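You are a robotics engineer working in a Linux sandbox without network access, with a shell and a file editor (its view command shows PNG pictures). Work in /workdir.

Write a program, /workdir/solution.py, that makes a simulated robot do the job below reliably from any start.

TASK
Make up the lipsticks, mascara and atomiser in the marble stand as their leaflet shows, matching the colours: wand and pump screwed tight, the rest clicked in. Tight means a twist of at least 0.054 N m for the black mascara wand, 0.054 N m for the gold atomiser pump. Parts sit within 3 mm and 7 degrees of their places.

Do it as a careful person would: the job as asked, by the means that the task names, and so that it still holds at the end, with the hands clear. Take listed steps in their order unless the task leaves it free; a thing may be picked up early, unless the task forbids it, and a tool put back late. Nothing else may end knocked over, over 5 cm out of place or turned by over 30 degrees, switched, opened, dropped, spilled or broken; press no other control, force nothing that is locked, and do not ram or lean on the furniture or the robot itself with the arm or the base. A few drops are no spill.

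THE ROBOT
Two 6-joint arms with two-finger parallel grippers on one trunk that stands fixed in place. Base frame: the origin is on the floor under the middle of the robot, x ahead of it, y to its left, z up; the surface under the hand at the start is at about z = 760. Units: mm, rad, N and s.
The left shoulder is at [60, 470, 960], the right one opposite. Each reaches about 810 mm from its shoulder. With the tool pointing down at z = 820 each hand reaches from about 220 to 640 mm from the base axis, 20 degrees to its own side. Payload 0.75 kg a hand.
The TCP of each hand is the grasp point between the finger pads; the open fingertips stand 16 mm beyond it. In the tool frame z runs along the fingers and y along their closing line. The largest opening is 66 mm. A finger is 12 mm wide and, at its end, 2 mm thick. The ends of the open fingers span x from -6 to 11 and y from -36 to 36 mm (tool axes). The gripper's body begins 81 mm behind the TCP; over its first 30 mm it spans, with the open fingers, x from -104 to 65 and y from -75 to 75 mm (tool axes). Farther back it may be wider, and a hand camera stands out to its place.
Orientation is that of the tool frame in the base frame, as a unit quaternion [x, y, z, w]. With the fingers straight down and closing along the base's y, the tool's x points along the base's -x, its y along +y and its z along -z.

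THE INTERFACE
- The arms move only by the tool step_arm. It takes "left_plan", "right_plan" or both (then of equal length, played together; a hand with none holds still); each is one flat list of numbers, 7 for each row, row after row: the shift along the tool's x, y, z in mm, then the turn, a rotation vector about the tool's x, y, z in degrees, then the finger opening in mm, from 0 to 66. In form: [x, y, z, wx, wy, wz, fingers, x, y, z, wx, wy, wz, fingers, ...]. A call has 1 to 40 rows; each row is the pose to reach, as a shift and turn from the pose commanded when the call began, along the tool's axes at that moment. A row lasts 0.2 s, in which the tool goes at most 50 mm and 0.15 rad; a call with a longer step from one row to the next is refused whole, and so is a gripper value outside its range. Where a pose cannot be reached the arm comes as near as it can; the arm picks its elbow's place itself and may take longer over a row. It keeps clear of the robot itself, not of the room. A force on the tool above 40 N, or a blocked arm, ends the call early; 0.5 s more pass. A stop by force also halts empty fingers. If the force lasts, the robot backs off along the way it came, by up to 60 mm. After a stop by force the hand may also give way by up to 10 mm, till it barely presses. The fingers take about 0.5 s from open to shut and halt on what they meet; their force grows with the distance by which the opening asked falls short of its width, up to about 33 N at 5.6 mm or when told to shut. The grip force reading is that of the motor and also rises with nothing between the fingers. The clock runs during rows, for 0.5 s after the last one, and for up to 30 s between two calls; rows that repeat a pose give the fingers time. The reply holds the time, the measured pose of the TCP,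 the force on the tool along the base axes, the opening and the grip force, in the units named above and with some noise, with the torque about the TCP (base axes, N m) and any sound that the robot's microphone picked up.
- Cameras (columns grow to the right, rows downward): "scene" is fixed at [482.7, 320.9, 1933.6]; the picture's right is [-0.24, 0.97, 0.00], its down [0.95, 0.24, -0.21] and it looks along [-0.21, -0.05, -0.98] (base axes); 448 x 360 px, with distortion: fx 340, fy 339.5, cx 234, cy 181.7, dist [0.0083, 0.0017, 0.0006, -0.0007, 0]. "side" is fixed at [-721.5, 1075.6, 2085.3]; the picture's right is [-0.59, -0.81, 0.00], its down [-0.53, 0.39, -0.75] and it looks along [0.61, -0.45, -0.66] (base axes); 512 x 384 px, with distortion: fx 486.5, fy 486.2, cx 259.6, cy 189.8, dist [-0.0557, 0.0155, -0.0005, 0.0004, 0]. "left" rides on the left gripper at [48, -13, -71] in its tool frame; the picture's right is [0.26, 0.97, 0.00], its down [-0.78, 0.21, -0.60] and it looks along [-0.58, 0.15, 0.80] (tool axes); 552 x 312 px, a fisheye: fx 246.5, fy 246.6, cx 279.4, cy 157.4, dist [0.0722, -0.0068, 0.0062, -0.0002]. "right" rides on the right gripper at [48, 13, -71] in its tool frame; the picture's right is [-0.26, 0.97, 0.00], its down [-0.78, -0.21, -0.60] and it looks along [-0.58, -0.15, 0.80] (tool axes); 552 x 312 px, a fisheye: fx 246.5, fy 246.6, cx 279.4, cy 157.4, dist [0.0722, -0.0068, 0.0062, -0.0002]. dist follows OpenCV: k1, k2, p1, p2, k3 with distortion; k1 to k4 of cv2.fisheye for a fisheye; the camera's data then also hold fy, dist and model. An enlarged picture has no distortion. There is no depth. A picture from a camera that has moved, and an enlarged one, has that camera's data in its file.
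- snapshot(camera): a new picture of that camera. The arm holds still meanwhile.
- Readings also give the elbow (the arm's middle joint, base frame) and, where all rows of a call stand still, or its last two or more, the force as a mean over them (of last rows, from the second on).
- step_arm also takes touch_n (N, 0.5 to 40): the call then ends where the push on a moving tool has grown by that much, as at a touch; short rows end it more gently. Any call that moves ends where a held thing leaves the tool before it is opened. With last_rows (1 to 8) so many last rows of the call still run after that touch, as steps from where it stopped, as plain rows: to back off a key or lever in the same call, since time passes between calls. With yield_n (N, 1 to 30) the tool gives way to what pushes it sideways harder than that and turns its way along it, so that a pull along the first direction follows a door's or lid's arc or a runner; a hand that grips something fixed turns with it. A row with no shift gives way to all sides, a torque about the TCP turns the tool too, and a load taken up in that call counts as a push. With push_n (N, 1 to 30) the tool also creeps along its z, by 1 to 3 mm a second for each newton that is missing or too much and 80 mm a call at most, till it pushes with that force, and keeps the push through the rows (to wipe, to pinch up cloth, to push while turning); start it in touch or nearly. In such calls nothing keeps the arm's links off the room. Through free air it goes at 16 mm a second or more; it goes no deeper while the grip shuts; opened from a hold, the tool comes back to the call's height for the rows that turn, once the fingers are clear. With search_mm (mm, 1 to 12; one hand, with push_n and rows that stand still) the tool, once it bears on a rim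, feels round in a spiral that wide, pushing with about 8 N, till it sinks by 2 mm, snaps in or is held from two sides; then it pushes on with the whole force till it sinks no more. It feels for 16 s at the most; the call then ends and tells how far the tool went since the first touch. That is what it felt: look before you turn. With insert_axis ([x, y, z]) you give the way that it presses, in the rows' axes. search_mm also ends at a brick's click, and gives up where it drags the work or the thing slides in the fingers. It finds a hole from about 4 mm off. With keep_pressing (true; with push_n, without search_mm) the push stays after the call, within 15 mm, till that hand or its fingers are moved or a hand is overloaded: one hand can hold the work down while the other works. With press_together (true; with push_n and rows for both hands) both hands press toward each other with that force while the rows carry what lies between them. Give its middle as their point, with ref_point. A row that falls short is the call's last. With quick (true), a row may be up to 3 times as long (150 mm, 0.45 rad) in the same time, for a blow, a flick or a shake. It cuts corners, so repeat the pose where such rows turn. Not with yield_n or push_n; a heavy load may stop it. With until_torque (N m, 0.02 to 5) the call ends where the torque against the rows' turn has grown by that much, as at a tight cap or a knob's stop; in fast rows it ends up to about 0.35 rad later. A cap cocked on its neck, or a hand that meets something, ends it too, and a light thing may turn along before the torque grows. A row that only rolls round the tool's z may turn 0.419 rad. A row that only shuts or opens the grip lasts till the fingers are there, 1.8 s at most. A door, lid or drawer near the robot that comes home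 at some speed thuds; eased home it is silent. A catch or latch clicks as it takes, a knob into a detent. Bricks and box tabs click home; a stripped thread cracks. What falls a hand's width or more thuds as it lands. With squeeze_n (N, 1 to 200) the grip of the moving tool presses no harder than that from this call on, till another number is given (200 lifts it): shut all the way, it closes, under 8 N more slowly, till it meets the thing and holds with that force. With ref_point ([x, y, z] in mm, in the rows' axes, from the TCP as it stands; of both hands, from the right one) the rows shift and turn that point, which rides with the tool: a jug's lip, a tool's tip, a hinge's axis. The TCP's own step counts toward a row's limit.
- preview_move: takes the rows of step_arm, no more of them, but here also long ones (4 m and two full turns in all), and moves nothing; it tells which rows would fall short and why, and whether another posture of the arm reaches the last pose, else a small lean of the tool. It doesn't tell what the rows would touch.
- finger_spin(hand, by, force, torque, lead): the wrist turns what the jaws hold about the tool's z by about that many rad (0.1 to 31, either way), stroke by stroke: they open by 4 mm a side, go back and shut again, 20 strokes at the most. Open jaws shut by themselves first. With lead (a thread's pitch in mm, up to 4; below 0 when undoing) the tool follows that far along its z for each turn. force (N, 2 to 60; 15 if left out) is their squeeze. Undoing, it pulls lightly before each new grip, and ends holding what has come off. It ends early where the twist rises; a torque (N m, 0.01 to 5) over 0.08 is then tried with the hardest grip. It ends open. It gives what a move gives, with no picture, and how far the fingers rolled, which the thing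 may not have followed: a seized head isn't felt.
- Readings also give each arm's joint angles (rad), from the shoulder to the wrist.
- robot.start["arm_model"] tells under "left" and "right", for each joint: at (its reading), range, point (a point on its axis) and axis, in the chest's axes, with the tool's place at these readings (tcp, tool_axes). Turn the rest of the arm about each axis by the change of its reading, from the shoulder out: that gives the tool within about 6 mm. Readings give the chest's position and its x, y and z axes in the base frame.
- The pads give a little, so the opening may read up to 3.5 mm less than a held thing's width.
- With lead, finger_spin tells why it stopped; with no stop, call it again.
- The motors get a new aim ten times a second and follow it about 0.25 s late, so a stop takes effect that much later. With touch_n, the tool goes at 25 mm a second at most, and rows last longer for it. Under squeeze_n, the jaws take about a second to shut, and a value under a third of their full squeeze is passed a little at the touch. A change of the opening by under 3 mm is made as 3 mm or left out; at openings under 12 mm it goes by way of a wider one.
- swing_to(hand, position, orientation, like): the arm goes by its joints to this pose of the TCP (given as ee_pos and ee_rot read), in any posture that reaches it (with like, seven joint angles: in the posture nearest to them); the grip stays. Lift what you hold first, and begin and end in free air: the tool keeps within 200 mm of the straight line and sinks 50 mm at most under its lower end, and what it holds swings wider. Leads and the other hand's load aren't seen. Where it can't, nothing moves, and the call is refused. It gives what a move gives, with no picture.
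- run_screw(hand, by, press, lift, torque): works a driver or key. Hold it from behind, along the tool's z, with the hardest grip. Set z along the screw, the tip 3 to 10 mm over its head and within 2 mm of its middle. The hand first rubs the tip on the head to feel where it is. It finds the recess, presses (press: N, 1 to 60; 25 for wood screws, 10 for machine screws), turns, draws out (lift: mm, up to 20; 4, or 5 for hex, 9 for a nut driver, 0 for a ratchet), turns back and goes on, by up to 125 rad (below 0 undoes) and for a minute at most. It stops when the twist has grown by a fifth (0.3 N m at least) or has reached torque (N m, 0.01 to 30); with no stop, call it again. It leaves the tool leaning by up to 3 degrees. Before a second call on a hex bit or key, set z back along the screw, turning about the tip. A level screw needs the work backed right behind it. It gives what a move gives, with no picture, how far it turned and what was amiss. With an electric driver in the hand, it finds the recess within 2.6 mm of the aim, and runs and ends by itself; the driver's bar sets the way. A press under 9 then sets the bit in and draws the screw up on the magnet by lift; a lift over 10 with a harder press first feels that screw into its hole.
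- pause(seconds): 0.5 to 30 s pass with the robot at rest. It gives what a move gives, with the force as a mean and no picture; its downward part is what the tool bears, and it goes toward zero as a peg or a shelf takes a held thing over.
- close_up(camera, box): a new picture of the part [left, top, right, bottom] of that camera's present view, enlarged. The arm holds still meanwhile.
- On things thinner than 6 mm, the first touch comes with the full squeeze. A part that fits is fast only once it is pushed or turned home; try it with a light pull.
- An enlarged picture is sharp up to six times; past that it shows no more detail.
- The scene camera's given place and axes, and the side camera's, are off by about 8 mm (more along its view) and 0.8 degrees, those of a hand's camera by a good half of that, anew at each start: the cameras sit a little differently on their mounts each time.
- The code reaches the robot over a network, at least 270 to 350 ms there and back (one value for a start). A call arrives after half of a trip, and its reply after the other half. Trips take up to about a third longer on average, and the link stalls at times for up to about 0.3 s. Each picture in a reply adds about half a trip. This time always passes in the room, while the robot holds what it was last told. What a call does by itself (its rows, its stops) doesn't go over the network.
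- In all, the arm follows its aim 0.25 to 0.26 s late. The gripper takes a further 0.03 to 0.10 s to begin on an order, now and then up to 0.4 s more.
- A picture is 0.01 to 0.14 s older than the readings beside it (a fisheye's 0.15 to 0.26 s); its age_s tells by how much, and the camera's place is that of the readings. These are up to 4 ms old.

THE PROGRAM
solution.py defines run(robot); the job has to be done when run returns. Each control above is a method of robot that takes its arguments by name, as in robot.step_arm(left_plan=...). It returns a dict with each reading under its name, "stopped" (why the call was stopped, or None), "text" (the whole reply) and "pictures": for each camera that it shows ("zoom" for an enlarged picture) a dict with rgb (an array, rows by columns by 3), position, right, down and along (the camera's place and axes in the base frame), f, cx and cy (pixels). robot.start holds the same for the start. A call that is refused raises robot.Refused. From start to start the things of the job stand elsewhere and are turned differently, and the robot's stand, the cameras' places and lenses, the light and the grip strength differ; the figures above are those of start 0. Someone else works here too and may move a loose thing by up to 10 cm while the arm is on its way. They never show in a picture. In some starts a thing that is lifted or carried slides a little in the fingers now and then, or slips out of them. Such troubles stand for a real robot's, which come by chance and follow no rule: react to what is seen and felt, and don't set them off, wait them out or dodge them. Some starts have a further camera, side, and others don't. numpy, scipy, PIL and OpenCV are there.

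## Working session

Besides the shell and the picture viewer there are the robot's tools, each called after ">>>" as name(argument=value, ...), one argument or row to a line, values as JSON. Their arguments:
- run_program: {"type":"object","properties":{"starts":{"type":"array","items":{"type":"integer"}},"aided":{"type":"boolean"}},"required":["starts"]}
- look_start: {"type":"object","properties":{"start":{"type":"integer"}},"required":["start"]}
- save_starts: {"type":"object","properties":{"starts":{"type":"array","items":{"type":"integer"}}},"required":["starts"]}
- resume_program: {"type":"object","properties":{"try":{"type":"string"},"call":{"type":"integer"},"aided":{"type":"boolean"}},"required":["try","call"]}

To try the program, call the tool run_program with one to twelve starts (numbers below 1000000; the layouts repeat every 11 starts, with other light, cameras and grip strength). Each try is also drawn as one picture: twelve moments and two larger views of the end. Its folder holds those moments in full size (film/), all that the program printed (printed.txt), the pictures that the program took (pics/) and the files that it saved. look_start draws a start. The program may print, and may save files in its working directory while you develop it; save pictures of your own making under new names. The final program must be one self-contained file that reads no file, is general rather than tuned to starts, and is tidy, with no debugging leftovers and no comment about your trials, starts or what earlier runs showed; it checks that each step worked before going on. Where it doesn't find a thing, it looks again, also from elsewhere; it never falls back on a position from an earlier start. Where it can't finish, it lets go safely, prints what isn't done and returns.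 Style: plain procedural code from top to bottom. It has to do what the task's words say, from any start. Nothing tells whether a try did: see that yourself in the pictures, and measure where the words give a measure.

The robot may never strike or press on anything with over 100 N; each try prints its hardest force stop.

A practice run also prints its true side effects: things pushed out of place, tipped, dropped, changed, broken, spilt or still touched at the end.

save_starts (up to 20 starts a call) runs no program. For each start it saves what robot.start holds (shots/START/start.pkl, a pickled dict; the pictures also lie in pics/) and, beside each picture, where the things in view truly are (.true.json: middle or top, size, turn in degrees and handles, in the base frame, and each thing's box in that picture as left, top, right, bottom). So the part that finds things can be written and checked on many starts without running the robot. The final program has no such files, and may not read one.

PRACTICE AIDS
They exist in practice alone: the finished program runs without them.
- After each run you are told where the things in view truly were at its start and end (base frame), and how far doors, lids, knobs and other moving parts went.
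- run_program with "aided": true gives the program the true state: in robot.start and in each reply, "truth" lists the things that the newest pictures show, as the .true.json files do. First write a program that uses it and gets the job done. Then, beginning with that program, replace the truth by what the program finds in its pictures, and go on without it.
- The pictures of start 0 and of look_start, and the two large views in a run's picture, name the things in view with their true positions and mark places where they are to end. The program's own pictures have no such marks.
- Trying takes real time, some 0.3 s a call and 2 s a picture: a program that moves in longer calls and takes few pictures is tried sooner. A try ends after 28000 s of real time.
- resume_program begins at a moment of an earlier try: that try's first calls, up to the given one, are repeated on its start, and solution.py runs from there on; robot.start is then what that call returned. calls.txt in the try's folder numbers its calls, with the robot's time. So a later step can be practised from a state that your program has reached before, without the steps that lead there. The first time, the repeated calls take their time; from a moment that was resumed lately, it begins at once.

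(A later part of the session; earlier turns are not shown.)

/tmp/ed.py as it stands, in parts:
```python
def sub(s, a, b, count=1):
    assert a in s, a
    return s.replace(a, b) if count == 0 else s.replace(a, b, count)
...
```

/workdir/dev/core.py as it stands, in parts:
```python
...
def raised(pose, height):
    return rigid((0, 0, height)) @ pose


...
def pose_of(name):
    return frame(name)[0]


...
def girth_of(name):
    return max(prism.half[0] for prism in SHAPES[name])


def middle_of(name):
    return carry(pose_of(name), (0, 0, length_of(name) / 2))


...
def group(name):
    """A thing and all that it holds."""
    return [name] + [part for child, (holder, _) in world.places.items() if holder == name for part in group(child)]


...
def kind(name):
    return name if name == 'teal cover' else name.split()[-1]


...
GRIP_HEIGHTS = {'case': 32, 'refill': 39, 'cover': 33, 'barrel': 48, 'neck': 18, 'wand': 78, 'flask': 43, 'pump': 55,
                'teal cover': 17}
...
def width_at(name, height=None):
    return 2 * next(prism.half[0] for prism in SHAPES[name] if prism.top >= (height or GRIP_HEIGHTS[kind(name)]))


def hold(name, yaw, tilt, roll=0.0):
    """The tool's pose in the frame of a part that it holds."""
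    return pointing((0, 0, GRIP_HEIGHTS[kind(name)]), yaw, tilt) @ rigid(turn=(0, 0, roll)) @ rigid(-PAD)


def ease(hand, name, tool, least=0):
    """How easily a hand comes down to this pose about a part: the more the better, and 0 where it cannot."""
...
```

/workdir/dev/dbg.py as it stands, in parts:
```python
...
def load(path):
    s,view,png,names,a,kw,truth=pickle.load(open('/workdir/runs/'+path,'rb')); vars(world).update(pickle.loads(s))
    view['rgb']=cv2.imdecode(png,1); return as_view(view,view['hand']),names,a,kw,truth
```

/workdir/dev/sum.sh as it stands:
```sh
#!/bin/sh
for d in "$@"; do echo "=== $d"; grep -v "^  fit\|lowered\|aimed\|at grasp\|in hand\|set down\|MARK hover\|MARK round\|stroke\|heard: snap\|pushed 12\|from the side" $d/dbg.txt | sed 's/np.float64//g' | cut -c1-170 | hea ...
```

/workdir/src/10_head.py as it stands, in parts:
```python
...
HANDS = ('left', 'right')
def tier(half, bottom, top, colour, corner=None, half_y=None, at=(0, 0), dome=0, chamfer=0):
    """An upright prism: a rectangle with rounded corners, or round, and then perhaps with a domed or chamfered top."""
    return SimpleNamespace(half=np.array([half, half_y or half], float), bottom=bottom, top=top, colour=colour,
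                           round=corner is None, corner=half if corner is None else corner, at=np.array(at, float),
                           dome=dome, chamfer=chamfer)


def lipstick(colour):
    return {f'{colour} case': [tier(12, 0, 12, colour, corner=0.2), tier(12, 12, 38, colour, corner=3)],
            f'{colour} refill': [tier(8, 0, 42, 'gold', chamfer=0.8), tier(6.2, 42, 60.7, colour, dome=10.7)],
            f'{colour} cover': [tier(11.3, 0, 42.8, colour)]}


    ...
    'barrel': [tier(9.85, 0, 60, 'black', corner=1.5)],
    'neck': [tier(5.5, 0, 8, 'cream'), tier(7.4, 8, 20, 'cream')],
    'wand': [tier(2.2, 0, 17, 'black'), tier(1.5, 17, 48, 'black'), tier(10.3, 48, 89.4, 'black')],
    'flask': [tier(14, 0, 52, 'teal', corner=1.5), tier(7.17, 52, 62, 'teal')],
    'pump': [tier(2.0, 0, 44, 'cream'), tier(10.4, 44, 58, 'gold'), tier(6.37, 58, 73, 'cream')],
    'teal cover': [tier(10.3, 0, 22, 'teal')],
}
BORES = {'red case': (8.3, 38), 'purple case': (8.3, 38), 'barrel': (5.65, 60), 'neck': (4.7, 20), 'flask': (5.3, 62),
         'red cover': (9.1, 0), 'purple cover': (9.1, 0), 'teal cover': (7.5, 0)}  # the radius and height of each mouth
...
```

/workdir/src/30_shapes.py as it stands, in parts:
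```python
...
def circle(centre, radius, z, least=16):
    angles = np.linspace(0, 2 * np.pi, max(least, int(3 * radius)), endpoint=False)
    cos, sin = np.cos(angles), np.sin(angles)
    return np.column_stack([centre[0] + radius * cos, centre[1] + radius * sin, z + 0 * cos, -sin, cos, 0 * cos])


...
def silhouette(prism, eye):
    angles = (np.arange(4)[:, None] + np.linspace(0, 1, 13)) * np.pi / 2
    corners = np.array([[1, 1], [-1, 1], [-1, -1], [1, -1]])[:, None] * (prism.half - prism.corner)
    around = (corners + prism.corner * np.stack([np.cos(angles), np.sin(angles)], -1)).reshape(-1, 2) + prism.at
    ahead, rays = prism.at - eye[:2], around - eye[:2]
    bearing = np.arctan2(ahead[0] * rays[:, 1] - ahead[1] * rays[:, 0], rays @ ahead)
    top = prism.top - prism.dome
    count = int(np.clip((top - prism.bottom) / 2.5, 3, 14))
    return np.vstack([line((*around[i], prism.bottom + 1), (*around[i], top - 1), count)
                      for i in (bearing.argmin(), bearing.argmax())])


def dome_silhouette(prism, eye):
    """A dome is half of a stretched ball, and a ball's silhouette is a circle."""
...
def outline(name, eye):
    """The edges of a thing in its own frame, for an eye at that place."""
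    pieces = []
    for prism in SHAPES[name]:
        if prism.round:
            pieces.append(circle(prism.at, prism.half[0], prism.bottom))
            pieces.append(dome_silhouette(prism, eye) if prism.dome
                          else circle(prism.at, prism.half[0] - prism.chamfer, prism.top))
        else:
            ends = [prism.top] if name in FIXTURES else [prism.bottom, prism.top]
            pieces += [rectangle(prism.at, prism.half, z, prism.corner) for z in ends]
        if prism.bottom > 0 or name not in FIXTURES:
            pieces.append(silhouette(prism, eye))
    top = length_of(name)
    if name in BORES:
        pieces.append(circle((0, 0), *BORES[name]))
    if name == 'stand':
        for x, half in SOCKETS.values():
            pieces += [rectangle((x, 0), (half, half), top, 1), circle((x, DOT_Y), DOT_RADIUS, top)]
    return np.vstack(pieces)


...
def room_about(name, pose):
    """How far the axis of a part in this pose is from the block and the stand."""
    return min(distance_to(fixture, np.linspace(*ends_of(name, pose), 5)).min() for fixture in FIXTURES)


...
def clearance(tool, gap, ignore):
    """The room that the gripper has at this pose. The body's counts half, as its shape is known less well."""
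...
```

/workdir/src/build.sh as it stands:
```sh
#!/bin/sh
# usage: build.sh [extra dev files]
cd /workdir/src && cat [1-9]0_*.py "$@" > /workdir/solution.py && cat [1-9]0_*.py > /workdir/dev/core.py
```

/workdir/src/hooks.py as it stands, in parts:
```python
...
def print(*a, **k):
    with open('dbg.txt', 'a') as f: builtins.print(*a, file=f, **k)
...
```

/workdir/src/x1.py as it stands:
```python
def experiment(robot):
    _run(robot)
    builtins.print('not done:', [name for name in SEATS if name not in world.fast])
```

```bash
cd /workdir/src; python3 - <<'E'
exec(open('/tmp/ed.py').read())
s=open('10_head.py').read()
s=sub(s,"[tier(11.3, 0, 42.8, colour)]","[tier(11.5, 0, 43.2, colour, chamfer=1)]")
s=sub(s,"[tier(5.5, 0, 8, 'cream'), tier(7.4, 8, 20, 'cream')]","[tier(5.8, 0, 8, 'cream'), tier(7.4, 8, 20, 'cream', chamfer=0.5)]")
s=sub(s,"tier(10.3, 48, 89.4, 'black')","tier(10.5, 48, 90, 'black', chamfer=1)")
s=sub(s,"tier(10.4, 44, 58, 'gold'), tier(6.37, 58, 73, 'cream')","tier(10.5, 44, 59, 'gold', chamfer=1), tier(6.8, 59, 73, 'cream', chamfer=0.8)")
s=sub(s,"[tier(10.3, 0, 22, 'teal')]","[tier(10.55, 0, 22, 'teal', chamfer=1)]")
s=sub(s,"'neck': (4.7, 20)","'neck': (5, 20)")
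open('10_head.py','w').write(s)
s=open('30_shapes.py').read()
s=sub(s,'''            pieces.append(circle(prism.at, prism.half[0], prism.bottom))
            pieces.append(dome_silhouette(prism, eye) if prism.dome
                          else circle(prism.at, prism.half[0] - prism.chamfer, prism.top))
''','''            radius, shoulder = prism.half[0], prism.top - prism.chamfer
            pieces.append(circle(prism.at, radius, prism.bottom))
            pieces.append(dome_silhouette(prism, eye) if prism.dome else circle(prism.at, radius, shoulder))
            if prism.chamfer:
                pieces.append(circle(prism.at, radius - prism.chamfer, prism.top))
''')
s=sub(s,'''    top = prism.top - prism.dome
''','''    top = prism.top - prism.dome - prism.chamfer
''')
open('30_shapes.py','w').write(s)
E
./build.sh hooks.py x1.py; cd ../dev; cat > t31.py <<'E'
from t28 import *
def state_at(run,text,k=0):
    L=open(f'/workdir/runs/{run}/dbg.txt').read().split('\n'); i=[i for i,l in enumerate(L) if text in l][k]
    m=next(re.match(r'== MARK mishap (.*) call (\d+)',l) for l in L[i:] if l.startswith('== MARK'))
    n,s=pickle.load(open(f'/workdir/runs/{run}/state_{m.group(2)}.pkl','rb')); vars(world).update(pickle.loads(s)); return m.group(1)
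CASES=['038_start42','038_start55','038_start60','038_start63','037_start42']
if __name__=='__main__':
  for run in CASES:
    name=state_at(run,'out of reach'); part=pose_of(name); print(run,name,middle_of(name),part[:3,2],'room',room_about(name,part))
    rise, yaw = max(0, 10 - girth_of(name)), np.arctan2(-part[2, 1], -part[2, 0]); res=[]
    for hand in HANDS:
      for low in range(0,GRIP_HEIGHTS[kind(name)]-4,8):
        for tilt in (90,80,100,70,110,60,120):
          for lean in (0,15,-15,30,-30):
            for turn in (0,np.pi):
                tool=raised(part@raised(hold(name,yaw+np.radians(lean),np.radians(tilt),turn),-low),rise)
                if ease(hand,name,tool,-99): res.append((round(clearance(tool,width_at(name)+14,[name]),1),round(clearance(tool,width_at(name)+5,[name]),1),hand,low,tilt,lean,round(turn)))
    print('  ',sorted([r for r in res if r[5]==0])[::-1][:2]); print('  ',sorted(res)[::-1][:3])
E
python3 t31.py | sed 's/np.float64//g'
```

```text
038_start42 red case [347.4  118.17 772.  ] [ 0.35  0.94 -0.  ] room 18.227525493083707
   [((-6.9), (-5.8), 'left', 0, 90, 0, 0), ((-6.9), (-5.9), 'left', 0, 90, 0, 3)]
   [((-3.0), (0.8), 'left', 0, 80, -15, 3), ((-3.1), (0.9), 'left', 0, 70, -15, 0), ((-3.1), (0.6), 'left', 0, 80, -15, 0)]
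038_start55 teal cover [410.89  39.39 770.3 ] [-0.95 -0.3   0.01] room 20.145808872821874
   [((-1.4), (2.1), 'left', 0, 90, 0, 3), ((-1.4), (2.0), 'left', 0, 90, 0, 0)]
   [((-0.6), (0.6), 'left', 0, 90, 15, 3), ((-0.6), (0.4), 'left', 0, 90, 15, 0), ((-0.7), (0.4), 'left', 8, 90, 15, 0)]
038_start60 red case [397.98 138.29 772.  ] [ 0.26  0.96 -0.02] room 26.208956815192494
   [((-1.1), (1.5), 'left', 0, 80, 0, 0), ((-1.3), (1.6), 'left', 0, 80, 0, 3)]
   [((0.9), (2.0), 'left', 24, 90, -15, 0), ((0.8), (2.0), 'left', 24, 90, -15, 3), ((0.7), (1.9), 'left', 16, 90, -15, 3)]
038_start63 red refill [305.3   17.62 767.9 ] [0.39 0.92 0.01] room 9.812594807967994
   [((-0.8), (1.7), 'right', 32, 110, 0, 0), ((-1.1), (1.2), 'left', 32, 100, 0, 3)]
   [((-0.8), (1.7), 'right', 32, 110, 0, 0), ((-0.9), (-0.9), 'right', 32, 90, -15, 0), ((-0.9), (-0.9), 'left', 32, 90, -15, 0)]
037_start42 red case [358.84  58.99 771.98] [-0.22  0.98 -0.  ] room 10.343440009326116
   [((5.0), (4.9), 'right', 24, 100, 0, 3), ((5.0), (4.9), 'left', 24, 100, 0, 3)]
   [((5.0), (4.9), 'right', 24, 100, 0, 3), ((5.0), (4.9), 'left', 24, 100, 0, 3), ((3.8), (5.0), 'left', 24, 100, 0, 0)]
```

```bash
cd /workdir/src; ls -la; wc -l *.py; cat build.sh; cat 10_head.py 20_geometry.py 30_shapes.py
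```

```text
total 136
drwxr-xr-x  2 agent agent  4096 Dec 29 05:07 .
drwxr-xr-x 10 agent agent  4096 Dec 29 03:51 ..
-rw-r--r--  1 agent agent  4510 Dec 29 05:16 10_head.py
-rw-r--r--  1 agent agent  6040 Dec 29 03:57 20_geometry.py
-rw-r--r--  1 agent agent  7937 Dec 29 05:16 30_shapes.py
-rw-r--r--  1 agent agent 16976 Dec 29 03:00 40_vision.py
-rw-r--r--  1 agent agent 10182 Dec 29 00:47 50_motion.py
-rw-r--r--  1 agent agent 25733 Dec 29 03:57 60_steps.py
-rw-r--r--  1 agent agent 10752 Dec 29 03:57 70_job.py
-rwxr-xr-x  1 agent agent   151 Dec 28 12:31 build.sh
-rw-r--r--  1 agent agent  4748 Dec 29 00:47 hooks.py
-rw-r--r--  1 agent agent   123 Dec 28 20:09 x1.py
-rw-r--r--  1 agent agent   841 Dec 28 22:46 x2.py
-rw-r--r--  1 agent agent  1399 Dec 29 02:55 x3.py
-rw-r--r--  1 agent agent  2602 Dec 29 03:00 x4.py
-rw-r--r--  1 agent agent  2458 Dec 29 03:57 x5.py
   80 10_head.py
  188 20_geometry.py
  156 30_shapes.py
  309 40_vision.py
  196 50_motion.py
  578 60_steps.py
  239 70_job.py
   68 hooks.py
    3 x1.py
   15 x2.py
   19 x3.py
   38 x4.py
   33 x5.py
 1922 total
#!/bin/sh
# usage: build.sh [extra dev files]
cd /workdir/src && cat [1-9]0_*.py "$@" > /workdir/solution.py && cat [1-9]0_*.py > /workdir/dev/core.py
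"""Makes up the lipsticks, the mascara and the atomiser in the marble stand.

The right hand reaches the refill block and the left hand the stand, so each part is passed from one to the other.
Everything is measured by fitting the outlines of the known shapes to the hand cameras' pictures; one Kalman filter
holds the places of all things together with the errors of the arms' joint readings. Units: mm, rad, N.
"""
from types import SimpleNamespace

import cv2
import numpy as np
from scipy.spatial import ConvexHull
from scipy.spatial.transform import Rotation

# ---------------------------------------------------------------- the things

TABLE_X, TABLE_Z = 240.0, 760.0  # the table's front edge and its top
HANDS = ('left', 'right')


def tier(half, bottom, top, colour, corner=None, half_y=None, at=(0, 0), dome=0, chamfer=0):
    """An upright prism: a rectangle with rounded corners, or round, and then perhaps with a domed or chamfered top."""
    return SimpleNamespace(half=np.array([half, half_y or half], float), bottom=bottom, top=top, colour=colour,
                           round=corner is None, corner=half if corner is None else corner, at=np.array(at, float),
                           dome=dome, chamfer=chamfer)


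def lipstick(colour):
    return {f'{colour} case': [tier(12, 0, 12, colour, corner=0.2), tier(12, 12, 38, colour, corner=3)],
            f'{colour} refill': [tier(8, 0, 42, 'gold', chamfer=0.8), tier(6.2, 42, 60.7, colour, dome=10.7)],
            f'{colour} cover': [tier(11.5, 0, 43.2, colour, chamfer=1)]}


SHAPES = {
    'block': [tier(112, 0, 13, 'wood', corner=6, half_y=85), tier(50, 13, 68, 'wood', corner=0.5, half_y=16, at=(58, 56))],
    'stand': [tier(120, 0, 34, 'marble', corner=8, half_y=32)],
    **lipstick('red'), **lipstick('purple'),
    'barrel': [tier(9.85, 0, 60, 'black', corner=1.5)],
    'neck': [tier(5.8, 0, 8, 'cream'), tier(7.4, 8, 20, 'cream', chamfer=0.5)],
    'wand': [tier(2.2, 0, 17, 'black'), tier(1.5, 17, 48, 'black'), tier(10.5, 48, 90, 'black', chamfer=1)],
    'flask': [tier(14, 0, 52, 'teal', corner=1.5), tier(7.17, 52, 62, 'teal')],
    'pump': [tier(2.0, 0, 44, 'cream'), tier(10.5, 44, 59, 'gold', chamfer=1), tier(6.8, 59, 73, 'cream', chamfer=0.8)],
    'teal cover': [tier(10.55, 0, 22, 'teal', chamfer=1)],
}
BORES = {'red case': (8.3, 38), 'purple case': (8.3, 38), 'barrel': (5.65, 60), 'neck': (5, 20), 'flask': (5.3, 62),
         'red cover': (9.1, 0), 'purple cover': (9.1, 0), 'teal cover': (7.5, 0)}  # the radius and height of each mouth
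FIXTURES = ('block', 'stand')
POCKETS = {'red cover': (-87, -60, 5), 'purple refill': (-29, -60, 5), 'red case': (29, -60, 5), 'neck': (87, -60, 5),
           'purple cover': (-87, -2, 5), 'red refill': (-29, -2, 5), 'teal cover': (29, -2, 5), 'flask': (87, -2, 5),
           'purple case': (-87, 56, 5), 'barrel': (-29, 56, 5), 'wand': (29, 56, 20), 'pump': (87, 56, 24)}
SOCKETS = {'red': (-90, 12.4), 'purple': (-30, 12.4), 'black': (30, 10.4), 'teal': (90, 14.4)}  # place, half width
DOT_Y, DOT_RADIUS = -23, 4.9

# ---------------------------------------------------------------- the robot

MOUNTS = {'left': ((48, -12.6, -71.45), (-0.54396, -0.41853, 1.2637)),  # the cameras in their tool frames
          'right': ((48, 12.6, -71.45), (-0.44845, -0.58215, 1.75987))}
PICTURE_SIZE = (552, 312)
JOINTS = [0, 1, 3, 4, 5, 6]  # the third reading belongs to no joint
FRICTION = np.array([.0035, .0125, .0055, .0012, .0012, .004])  # about how far each joint trails its command
STIFFNESS = np.array([43, 265, 227, 78, 37, 10.4]) * 1000  # N mm for each rad by which the command leads
SAG = np.array([0, .021, .005, 0, .002, 0])
OFFSET_SPREAD = np.array([.015, .02, .025, .03, .04, .03])  # the joints' true angles less their readings
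PLAY_SPREAD = np.array([.0008, .001, .001, .003, .003, .003])  # the part of that which changes with each move
ELBOW_BENT, ELBOW_LEAST = 0.65, 0.45  # a straight arm moves roughly: the bend that is planned for, and the least allowed
TIP_Z = 15.0
PAD = np.array([2.5, 0, TIP_Z - 6])  # the point between the pads that is put on a part's axis
WIDEST = 66.0
PLINTH_X, PLINTH_Z = 200.0, 838.0  # the front and the top of what the robot stands on

# The filter keeps six error terms for each of these.
SLOTS = {name: slice(6 * i, 6 * i + 6) for i, name in enumerate([*HANDS, 'left play', 'right play', *SHAPES])}
TERMS = 6 * len(SLOTS)

world = SimpleNamespace()


class Trouble(Exception):
    """A step that could not be done."""


# ---------------------------------------------------------------- geometry

def rigid(shift=(0, 0, 0), turn=(0, 0, 0)):
    pose = np.eye(4)
    pose[:3, :3] = cv2.Rodrigues(np.array(turn, float))[0]
    pose[:3, 3] = shift
    return pose


def upright(place, yaw=0.0):
    return rigid(place, (0, 0, yaw))


def inverse(pose):
    result = np.eye(4)
    result[:3, :3] = pose[:3, :3].T
    result[:3, 3] = -pose[:3, :3].T @ pose[:3, 3]
    return result


def carry(pose, points):
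    return np.asarray(points, float) @ pose[:3, :3].T + pose[:3, 3]


def turn_of(matrix):
    return Rotation.from_matrix(matrix[:3, :3]).as_rotvec()


def yaw_of(pose):
    return np.arctan2(pose[1, 0] - pose[0, 1], pose[0, 0] + pose[1, 1])


def lean_of(pose):
    return np.arccos(np.clip(pose[2, 2], -1, 1))


def difference(goal, pose):
    """The shift and the turn, in base axes, that lead from pose to goal."""
    return np.r_[goal[:3, 3] - pose[:3, 3], turn_of(goal[:3, :3] @ pose[:3, :3].T)]


def raised(pose, height):
    return rigid((0, 0, height)) @ pose


def direction(heading):
    return np.array([np.cos(heading), np.sin(heading), 0])


def pointing(place, yaw=0.0, tilt=0.0):
    """A tool pose with the fingers down, leaning by tilt toward the direction yaw, the camera behind them."""
    return upright(place, yaw) @ rigid(turn=(0, np.pi - tilt, 0))


def forward(hand, angles):
    """The tool's pose at these joint angles, and each joint's twist about the base's origin."""
    arm = world.arms[hand]
    chain, twists = np.eye(4), np.zeros((6, 6))
    for j in range(6):
        axis, point = chain[:3, :3] @ arm.axes[j], carry(chain, arm.points[j])
        twists[:, j] = np.r_[np.cross(point, axis), axis]
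        link = rigid(turn=arm.axes[j] * (angles[j] - arm.zero[j]))
        link[:3, 3] = arm.points[j] - link[:3, :3] @ arm.points[j]
        chain = chain @ link
    return chain @ arm.tool, twists


def about(point, twists):
    """The same twists, giving the motion of this point."""
    return np.vstack([twists[:3] + np.cross(twists[3:].T, point).T, twists[3:]])


def solve_joints(hand, goal, angles):
    """The joint angles near the given ones that bring the tool nearest to goal, and by how much they miss it."""
    angles, weights = np.array(angles), np.array([1, 1, 1, 200, 200, 200])
    for _ in range(40):
        pose, twists = forward(hand, angles)
        error, rows = difference(goal, pose) * weights, about(pose[:3, 3], twists) * weights[:, None]
        step = np.linalg.solve(rows.T @ rows + 4 * np.eye(6), rows.T @ error)
        angles += step * min(1, 0.3 / (np.abs(step).max() + 1e-12))
        if np.abs(step).max() < 1e-5:
            break
    return angles, np.linalg.norm(error)


# ---------------------------------------------------------------- what is believed to be where

def true_angles(hand):
    arm = world.arms[hand]
    return arm.angles + arm.offsets + arm.play


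def frame(name):
    """The pose of a hand or a thing, and the twist that each of the filter's terms gives it."""
    twists = np.zeros((6, TERMS))
    if name == 'table':
        return rigid((0, 0, TABLE_Z)), twists
    if name in HANDS:
        pose, joint_twists = forward(name, true_angles(name))
        twists[:, SLOTS[name]] = twists[:, SLOTS[name + ' play']] = joint_twists
        return pose, twists
    holder, local = world.places[name]
    pose, twists = frame(holder)
    pose = pose @ local
    axes = pose[:3, :3]
    twists[:, SLOTS[name]] = np.block([[axes, np.cross(pose[:3, 3], axes.T).T], [np.zeros((3, 3)), axes]])
    return pose, twists


def pose_of(name):
    return frame(name)[0]


def length_of(name):
    return SHAPES[name][-1].top


def girth_of(name):
    return max(prism.half[0] for prism in SHAPES[name])


def middle_of(name):
    return carry(pose_of(name), (0, 0, length_of(name) / 2))


def ends_of(name, pose):
    return carry(pose, [(0, 0, 0), (0, 0, length_of(name))])


def heights_of(name):
    """The heights of a thing's lowest and highest point."""
    pose = pose_of(name)
    return np.sort(ends_of(name, pose)[:, 2]) + np.array([-1, 1]) * girth_of(name) * np.sin(lean_of(pose))


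def doubt(name, spread, pivot=0.0):
    """Allows that a pose has changed by about spread, turning about the height pivot on its axis."""
    lever = np.eye(6)
    lever[0, 4], lever[1, 3] = -pivot, pivot
    world.cov[SLOTS[name], SLOTS[name]] += lever @ np.diag(np.square(spread)) @ lever.T


def loosen(name, shift, turn):
    """Allows that a thing, standing or lying, has slid and turned on the table by about so much."""
    east, north, up = pose_of(name)[:3, :3]
    modes = np.array([[*east * shift, 0, 0, 0], [*north * shift, 0, 0, 0],
                      [*np.cross((0, 0, length_of(name) / 2), up) * turn, *up * turn]])
    world.cov[SLOTS[name], SLOTS[name]] += modes.T @ modes


def put(name, holder, local, spread, pivot=0.0):
    world.places[name] = (holder, local)
    world.cov[SLOTS[name], :] = world.cov[:, SLOTS[name]] = 0
    doubt(name, spread, pivot)


def holder_of(name):
    return world.places[name][0]


def correct(terms):
    for hand, arm in world.arms.items():
        arm.offsets = arm.offsets + terms[SLOTS[hand]]
        arm.play = arm.play + terms[SLOTS[hand + ' play']]
    for name, (holder, local) in world.places.items():
        world.places[name] = (holder, local @ rigid(*terms[SLOTS[name]].reshape(2, 3)))


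def remember():
    joints = {hand: (arm.angles, arm.offsets, arm.play, arm.gap) for hand, arm in world.arms.items()}
    return dict(world.places), world.cov.copy(), joints


def recall(belief):
    world.places, world.cov = dict(belief[0]), belief[1].copy()
    for hand, arm in world.arms.items():
        arm.angles, arm.offsets, arm.play, arm.gap = belief[2][hand]


def best_of(tries):
    return max(tries, key=lambda tried: tried[0])


def group(name):
    """A thing and all that it holds."""
    return [name] + [part for child, (holder, _) in world.places.items() if holder == name for part in group(child)]


# ---------------------------------------------------------------- outlines and solids
# An outline is an array with a row for each point: its place, then the direction of the edge there.

def line(start, end, count):
    start, end = np.array(start, float), np.array(end, float)
    along = (np.arange(count)[:, None] + 0.5) / count
    return np.hstack([start + (end - start) * along, np.tile((end - start) / np.linalg.norm(end - start), (count, 1))])


def circle(centre, radius, z, least=16):
    angles = np.linspace(0, 2 * np.pi, max(least, int(3 * radius)), endpoint=False)
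    cos, sin = np.cos(angles), np.sin(angles)
    return np.column_stack([centre[0] + radius * cos, centre[1] + radius * sin, z + 0 * cos, -sin, cos, 0 * cos])


def rectangle(centre, half, z, corner):
    sides = []
    for along, across in ((0, 1), (1, 0)):
        run, out = np.eye(3)[along] * (half[along] - corner - 0.5), np.eye(3)[across] * half[across]
        count = int(2 * np.sqrt(half[along]))
        sides += [line(np.r_[centre, z] + side - run, np.r_[centre, z] + side + run, count + count // 2)
                  for side in (out, -out)]
    return np.vstack(sides)


def silhouette(prism, eye):
    angles = (np.arange(4)[:, None] + np.linspace(0, 1, 13)) * np.pi / 2
    corners = np.array([[1, 1], [-1, 1], [-1, -1], [1, -1]])[:, None] * (prism.half - prism.corner)
    around = (corners + prism.corner * np.stack([np.cos(angles), np.sin(angles)], -1)).reshape(-1, 2) + prism.at
    ahead, rays = prism.at - eye[:2], around - eye[:2]
    bearing = np.arctan2(ahead[0] * rays[:, 1] - ahead[1] * rays[:, 0], rays @ ahead)
    top = prism.top - prism.dome - prism.chamfer
    count = int(np.clip((top - prism.bottom) / 2.5, 3, 14))
    return np.vstack([line((*around[i], prism.bottom + 1), (*around[i], top - 1), count)
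                      for i in (bearing.argmin(), bearing.argmax())])


def dome_silhouette(prism, eye):
    """A dome is half of a stretched ball, and a ball's silhouette is a circle."""
    centre, stretch = np.array([0, 0, prism.top - prism.dome]), np.array([*prism.half, prism.dome])
    sight = (eye - centre) / stretch
    turn = Rotation.align_vectors([sight], [(0, 0, 1)])[0].as_matrix()
    near = 1 / max(np.linalg.norm(sight), 1.1)
    ring = (circle((0, 0), np.sqrt(1 - near ** 2), near, 28).reshape(-1, 3) @ turn.T * stretch).reshape(-1, 6)
    return ring[ring[:, 2] > 0] + np.r_[centre, 0, 0, 0]


def outline(name, eye):
    """The edges of a thing in its own frame, for an eye at that place."""
    pieces = []
    for prism in SHAPES[name]:
        if prism.round:
            radius, shoulder = prism.half[0], prism.top - prism.chamfer
            pieces.append(circle(prism.at, radius, prism.bottom))
            pieces.append(dome_silhouette(prism, eye) if prism.dome else circle(prism.at, radius, shoulder))
            if prism.chamfer:
                pieces.append(circle(prism.at, radius - prism.chamfer, prism.top))
        else:
            ends = [prism.top] if name in FIXTURES else [prism.bottom, prism.top]
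            pieces += [rectangle(prism.at, prism.half, z, prism.corner) for z in ends]
        if prism.bottom > 0 or name not in FIXTURES:
            pieces.append(silhouette(prism, eye))
    top = length_of(name)
    if name in BORES:
        pieces.append(circle((0, 0), *BORES[name]))
    if name == 'stand':
        for x, half in SOCKETS.values():
            pieces += [rectangle((x, 0), (half, half), top, 1), circle((x, DOT_Y), DOT_RADIUS, top)]
    return np.vstack(pieces)


def planes(prism):
    """The half spaces that bound a prism, a little inside its faces."""
    angles = np.arange(16) * np.pi / 8
    normals = np.column_stack([np.cos(angles), np.sin(angles)])
    reach = np.abs(normals) @ (prism.half - prism.corner) + 0.98 * prism.corner + normals @ prism.at - 0.25
    return np.vstack([np.column_stack([normals, np.zeros(16), -reach]),
                      [0, 0, 1, 0.25 + prism.dome + prism.chamfer - prism.top], [0, 0, -1, 0.25 + prism.bottom]])


def gripper_pieces(gap):
    """The gripper as frustums along its z: (x from, x to, y from, y to, z) at each end. The fingers come first."""
    finger = [((-1.2, 9, 0, 2.1, TIP_Z), (-18, 18, 4.5, 21.5, -30)), ((-18, 18, 4.5, 21.5, -30), (-28, 28, 4, 25, -38)),
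              ((-28, 28, 4, 25, -38), (-28, 28, 5, 25, -80))]
    pieces = [[(x0, x1, side * (gap / 2 + y0), side * (gap / 2 + y1), z) for x0, x1, y0, y1, z in piece]
              for piece in finger for side in (1, -1)]
    boxes = [(-30, 30, -75, 75, -70, -105), (-45, 20, -40, 40, -105, -200), (-125, -45, -22, 22, -90, -150),
             (36, 65, -28, 28, -58, -86)]
    return pieces + [[(*box[:4], box[4]), (*box[:4], box[5])] for box in boxes]


def finger_solids(gap):
    solids = []
    for piece in gripper_pieces(gap)[:6]:
        corners = [(x, y, z) for x0, x1, y0, y1, z in piece for x in (x0, x1) for y in (y0, y1)]
        solids.append(np.unique(ConvexHull(corners).equations.round(6), axis=0) - [0, 0, 0, 1.2])
    return solids


def finger_outline(gap):
    """The edges of the two fingers that the hand's own camera sees sharply."""
    y = gap / 2 - 0.06
    return np.vstack([line(np.multiply(start, (1, side, 1)), np.multiply(end, (1, side, 1)), count)
                      for side in (1, -1) for start, end, count in (
                          ((7.59, y, 15.04), (-0.2, y, 15.04), 10),
                          ((-1.72, y + 0.15, 13.54), (-15.73, y + 4.03, -24.96), 20),
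                          ((8.8, y + 2.62, 13.84), (15.0, y + 15.96, -16.96), 20))])


def hidden(eye, points, solids):
    """Which of the points lie behind or in one of the convex solids."""
    result = np.zeros(len(points), bool)
    for solid in solids:
        start, slope = solid[:, :3] @ eye + solid[:, 3], (points - eye) @ solid[:, :3].T
        crossing = -start / np.where(np.abs(slope) < 1e-9, 1e-9, slope)
        result |= np.where(slope <= -1e-9, crossing, 0).max(1) < np.where(slope > -1e-9, crossing, 1).min(1).clip(None, 1)
    return result


def distance_to(name, points):
    """How far the points, given in the base frame, lie outside a thing."""
    local = carry(inverse(pose_of(name)), points)
    distances = []
    for prism in SHAPES[name]:
        beyond = np.abs(local[:, :2] - prism.at) - (prism.half - prism.corner)
        aside = np.linalg.norm(beyond.clip(0), axis=1) - prism.corner
        distances.append(np.maximum(aside, np.maximum(local[:, 2] - prism.top, prism.bottom - local[:, 2])))
    return np.min(distances, axis=0)


def room_about(name, pose):
    """How far the axis of a part in this pose is from the block and the stand."""
    return min(distance_to(fixture, np.linspace(*ends_of(name, pose), 5)).min() for fixture in FIXTURES)


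def ground_under(places):
    """For each place, the height of what is under it: the table, the block or the stand."""
    low = np.column_stack([np.asarray(places)[:, :2], np.full(len(places), TABLE_Z + 5)])
    return TABLE_Z + np.max([SHAPES[name][0].top * (distance_to(name, low) <= 0) for name in FIXTURES], axis=0)


def clearance(tool, gap, ignore):
    """The room that the gripper has at this pose. The body's counts half, as its shape is known less well."""
    steps = np.linspace(0, 1, 7)
    pieces = []
    for near, far in np.array(gripper_pieces(gap), float):
        slices = near + (far - near) * steps[:, None]
        pieces.append([(x0 + (x1 - x0) * a, y0 + (y1 - y0) * b, z)
                       for x0, x1, y0, y1, z in slices for a in steps for b in np.linspace(0, 1, 2 + int(abs(y1 - y0) / 10))])
    points = carry(tool, np.vstack(pieces))
    furniture = [points[:, 2] - TABLE_Z, np.maximum(points[:, 0] - PLINTH_X, points[:, 2] - PLINTH_Z)]
    room = np.min(furniture + [distance_to(name, points) for name in world.places if name not in ignore], axis=0)
    room[sum(map(len, pieces[:2])):] /= 2
    return room.min()
```

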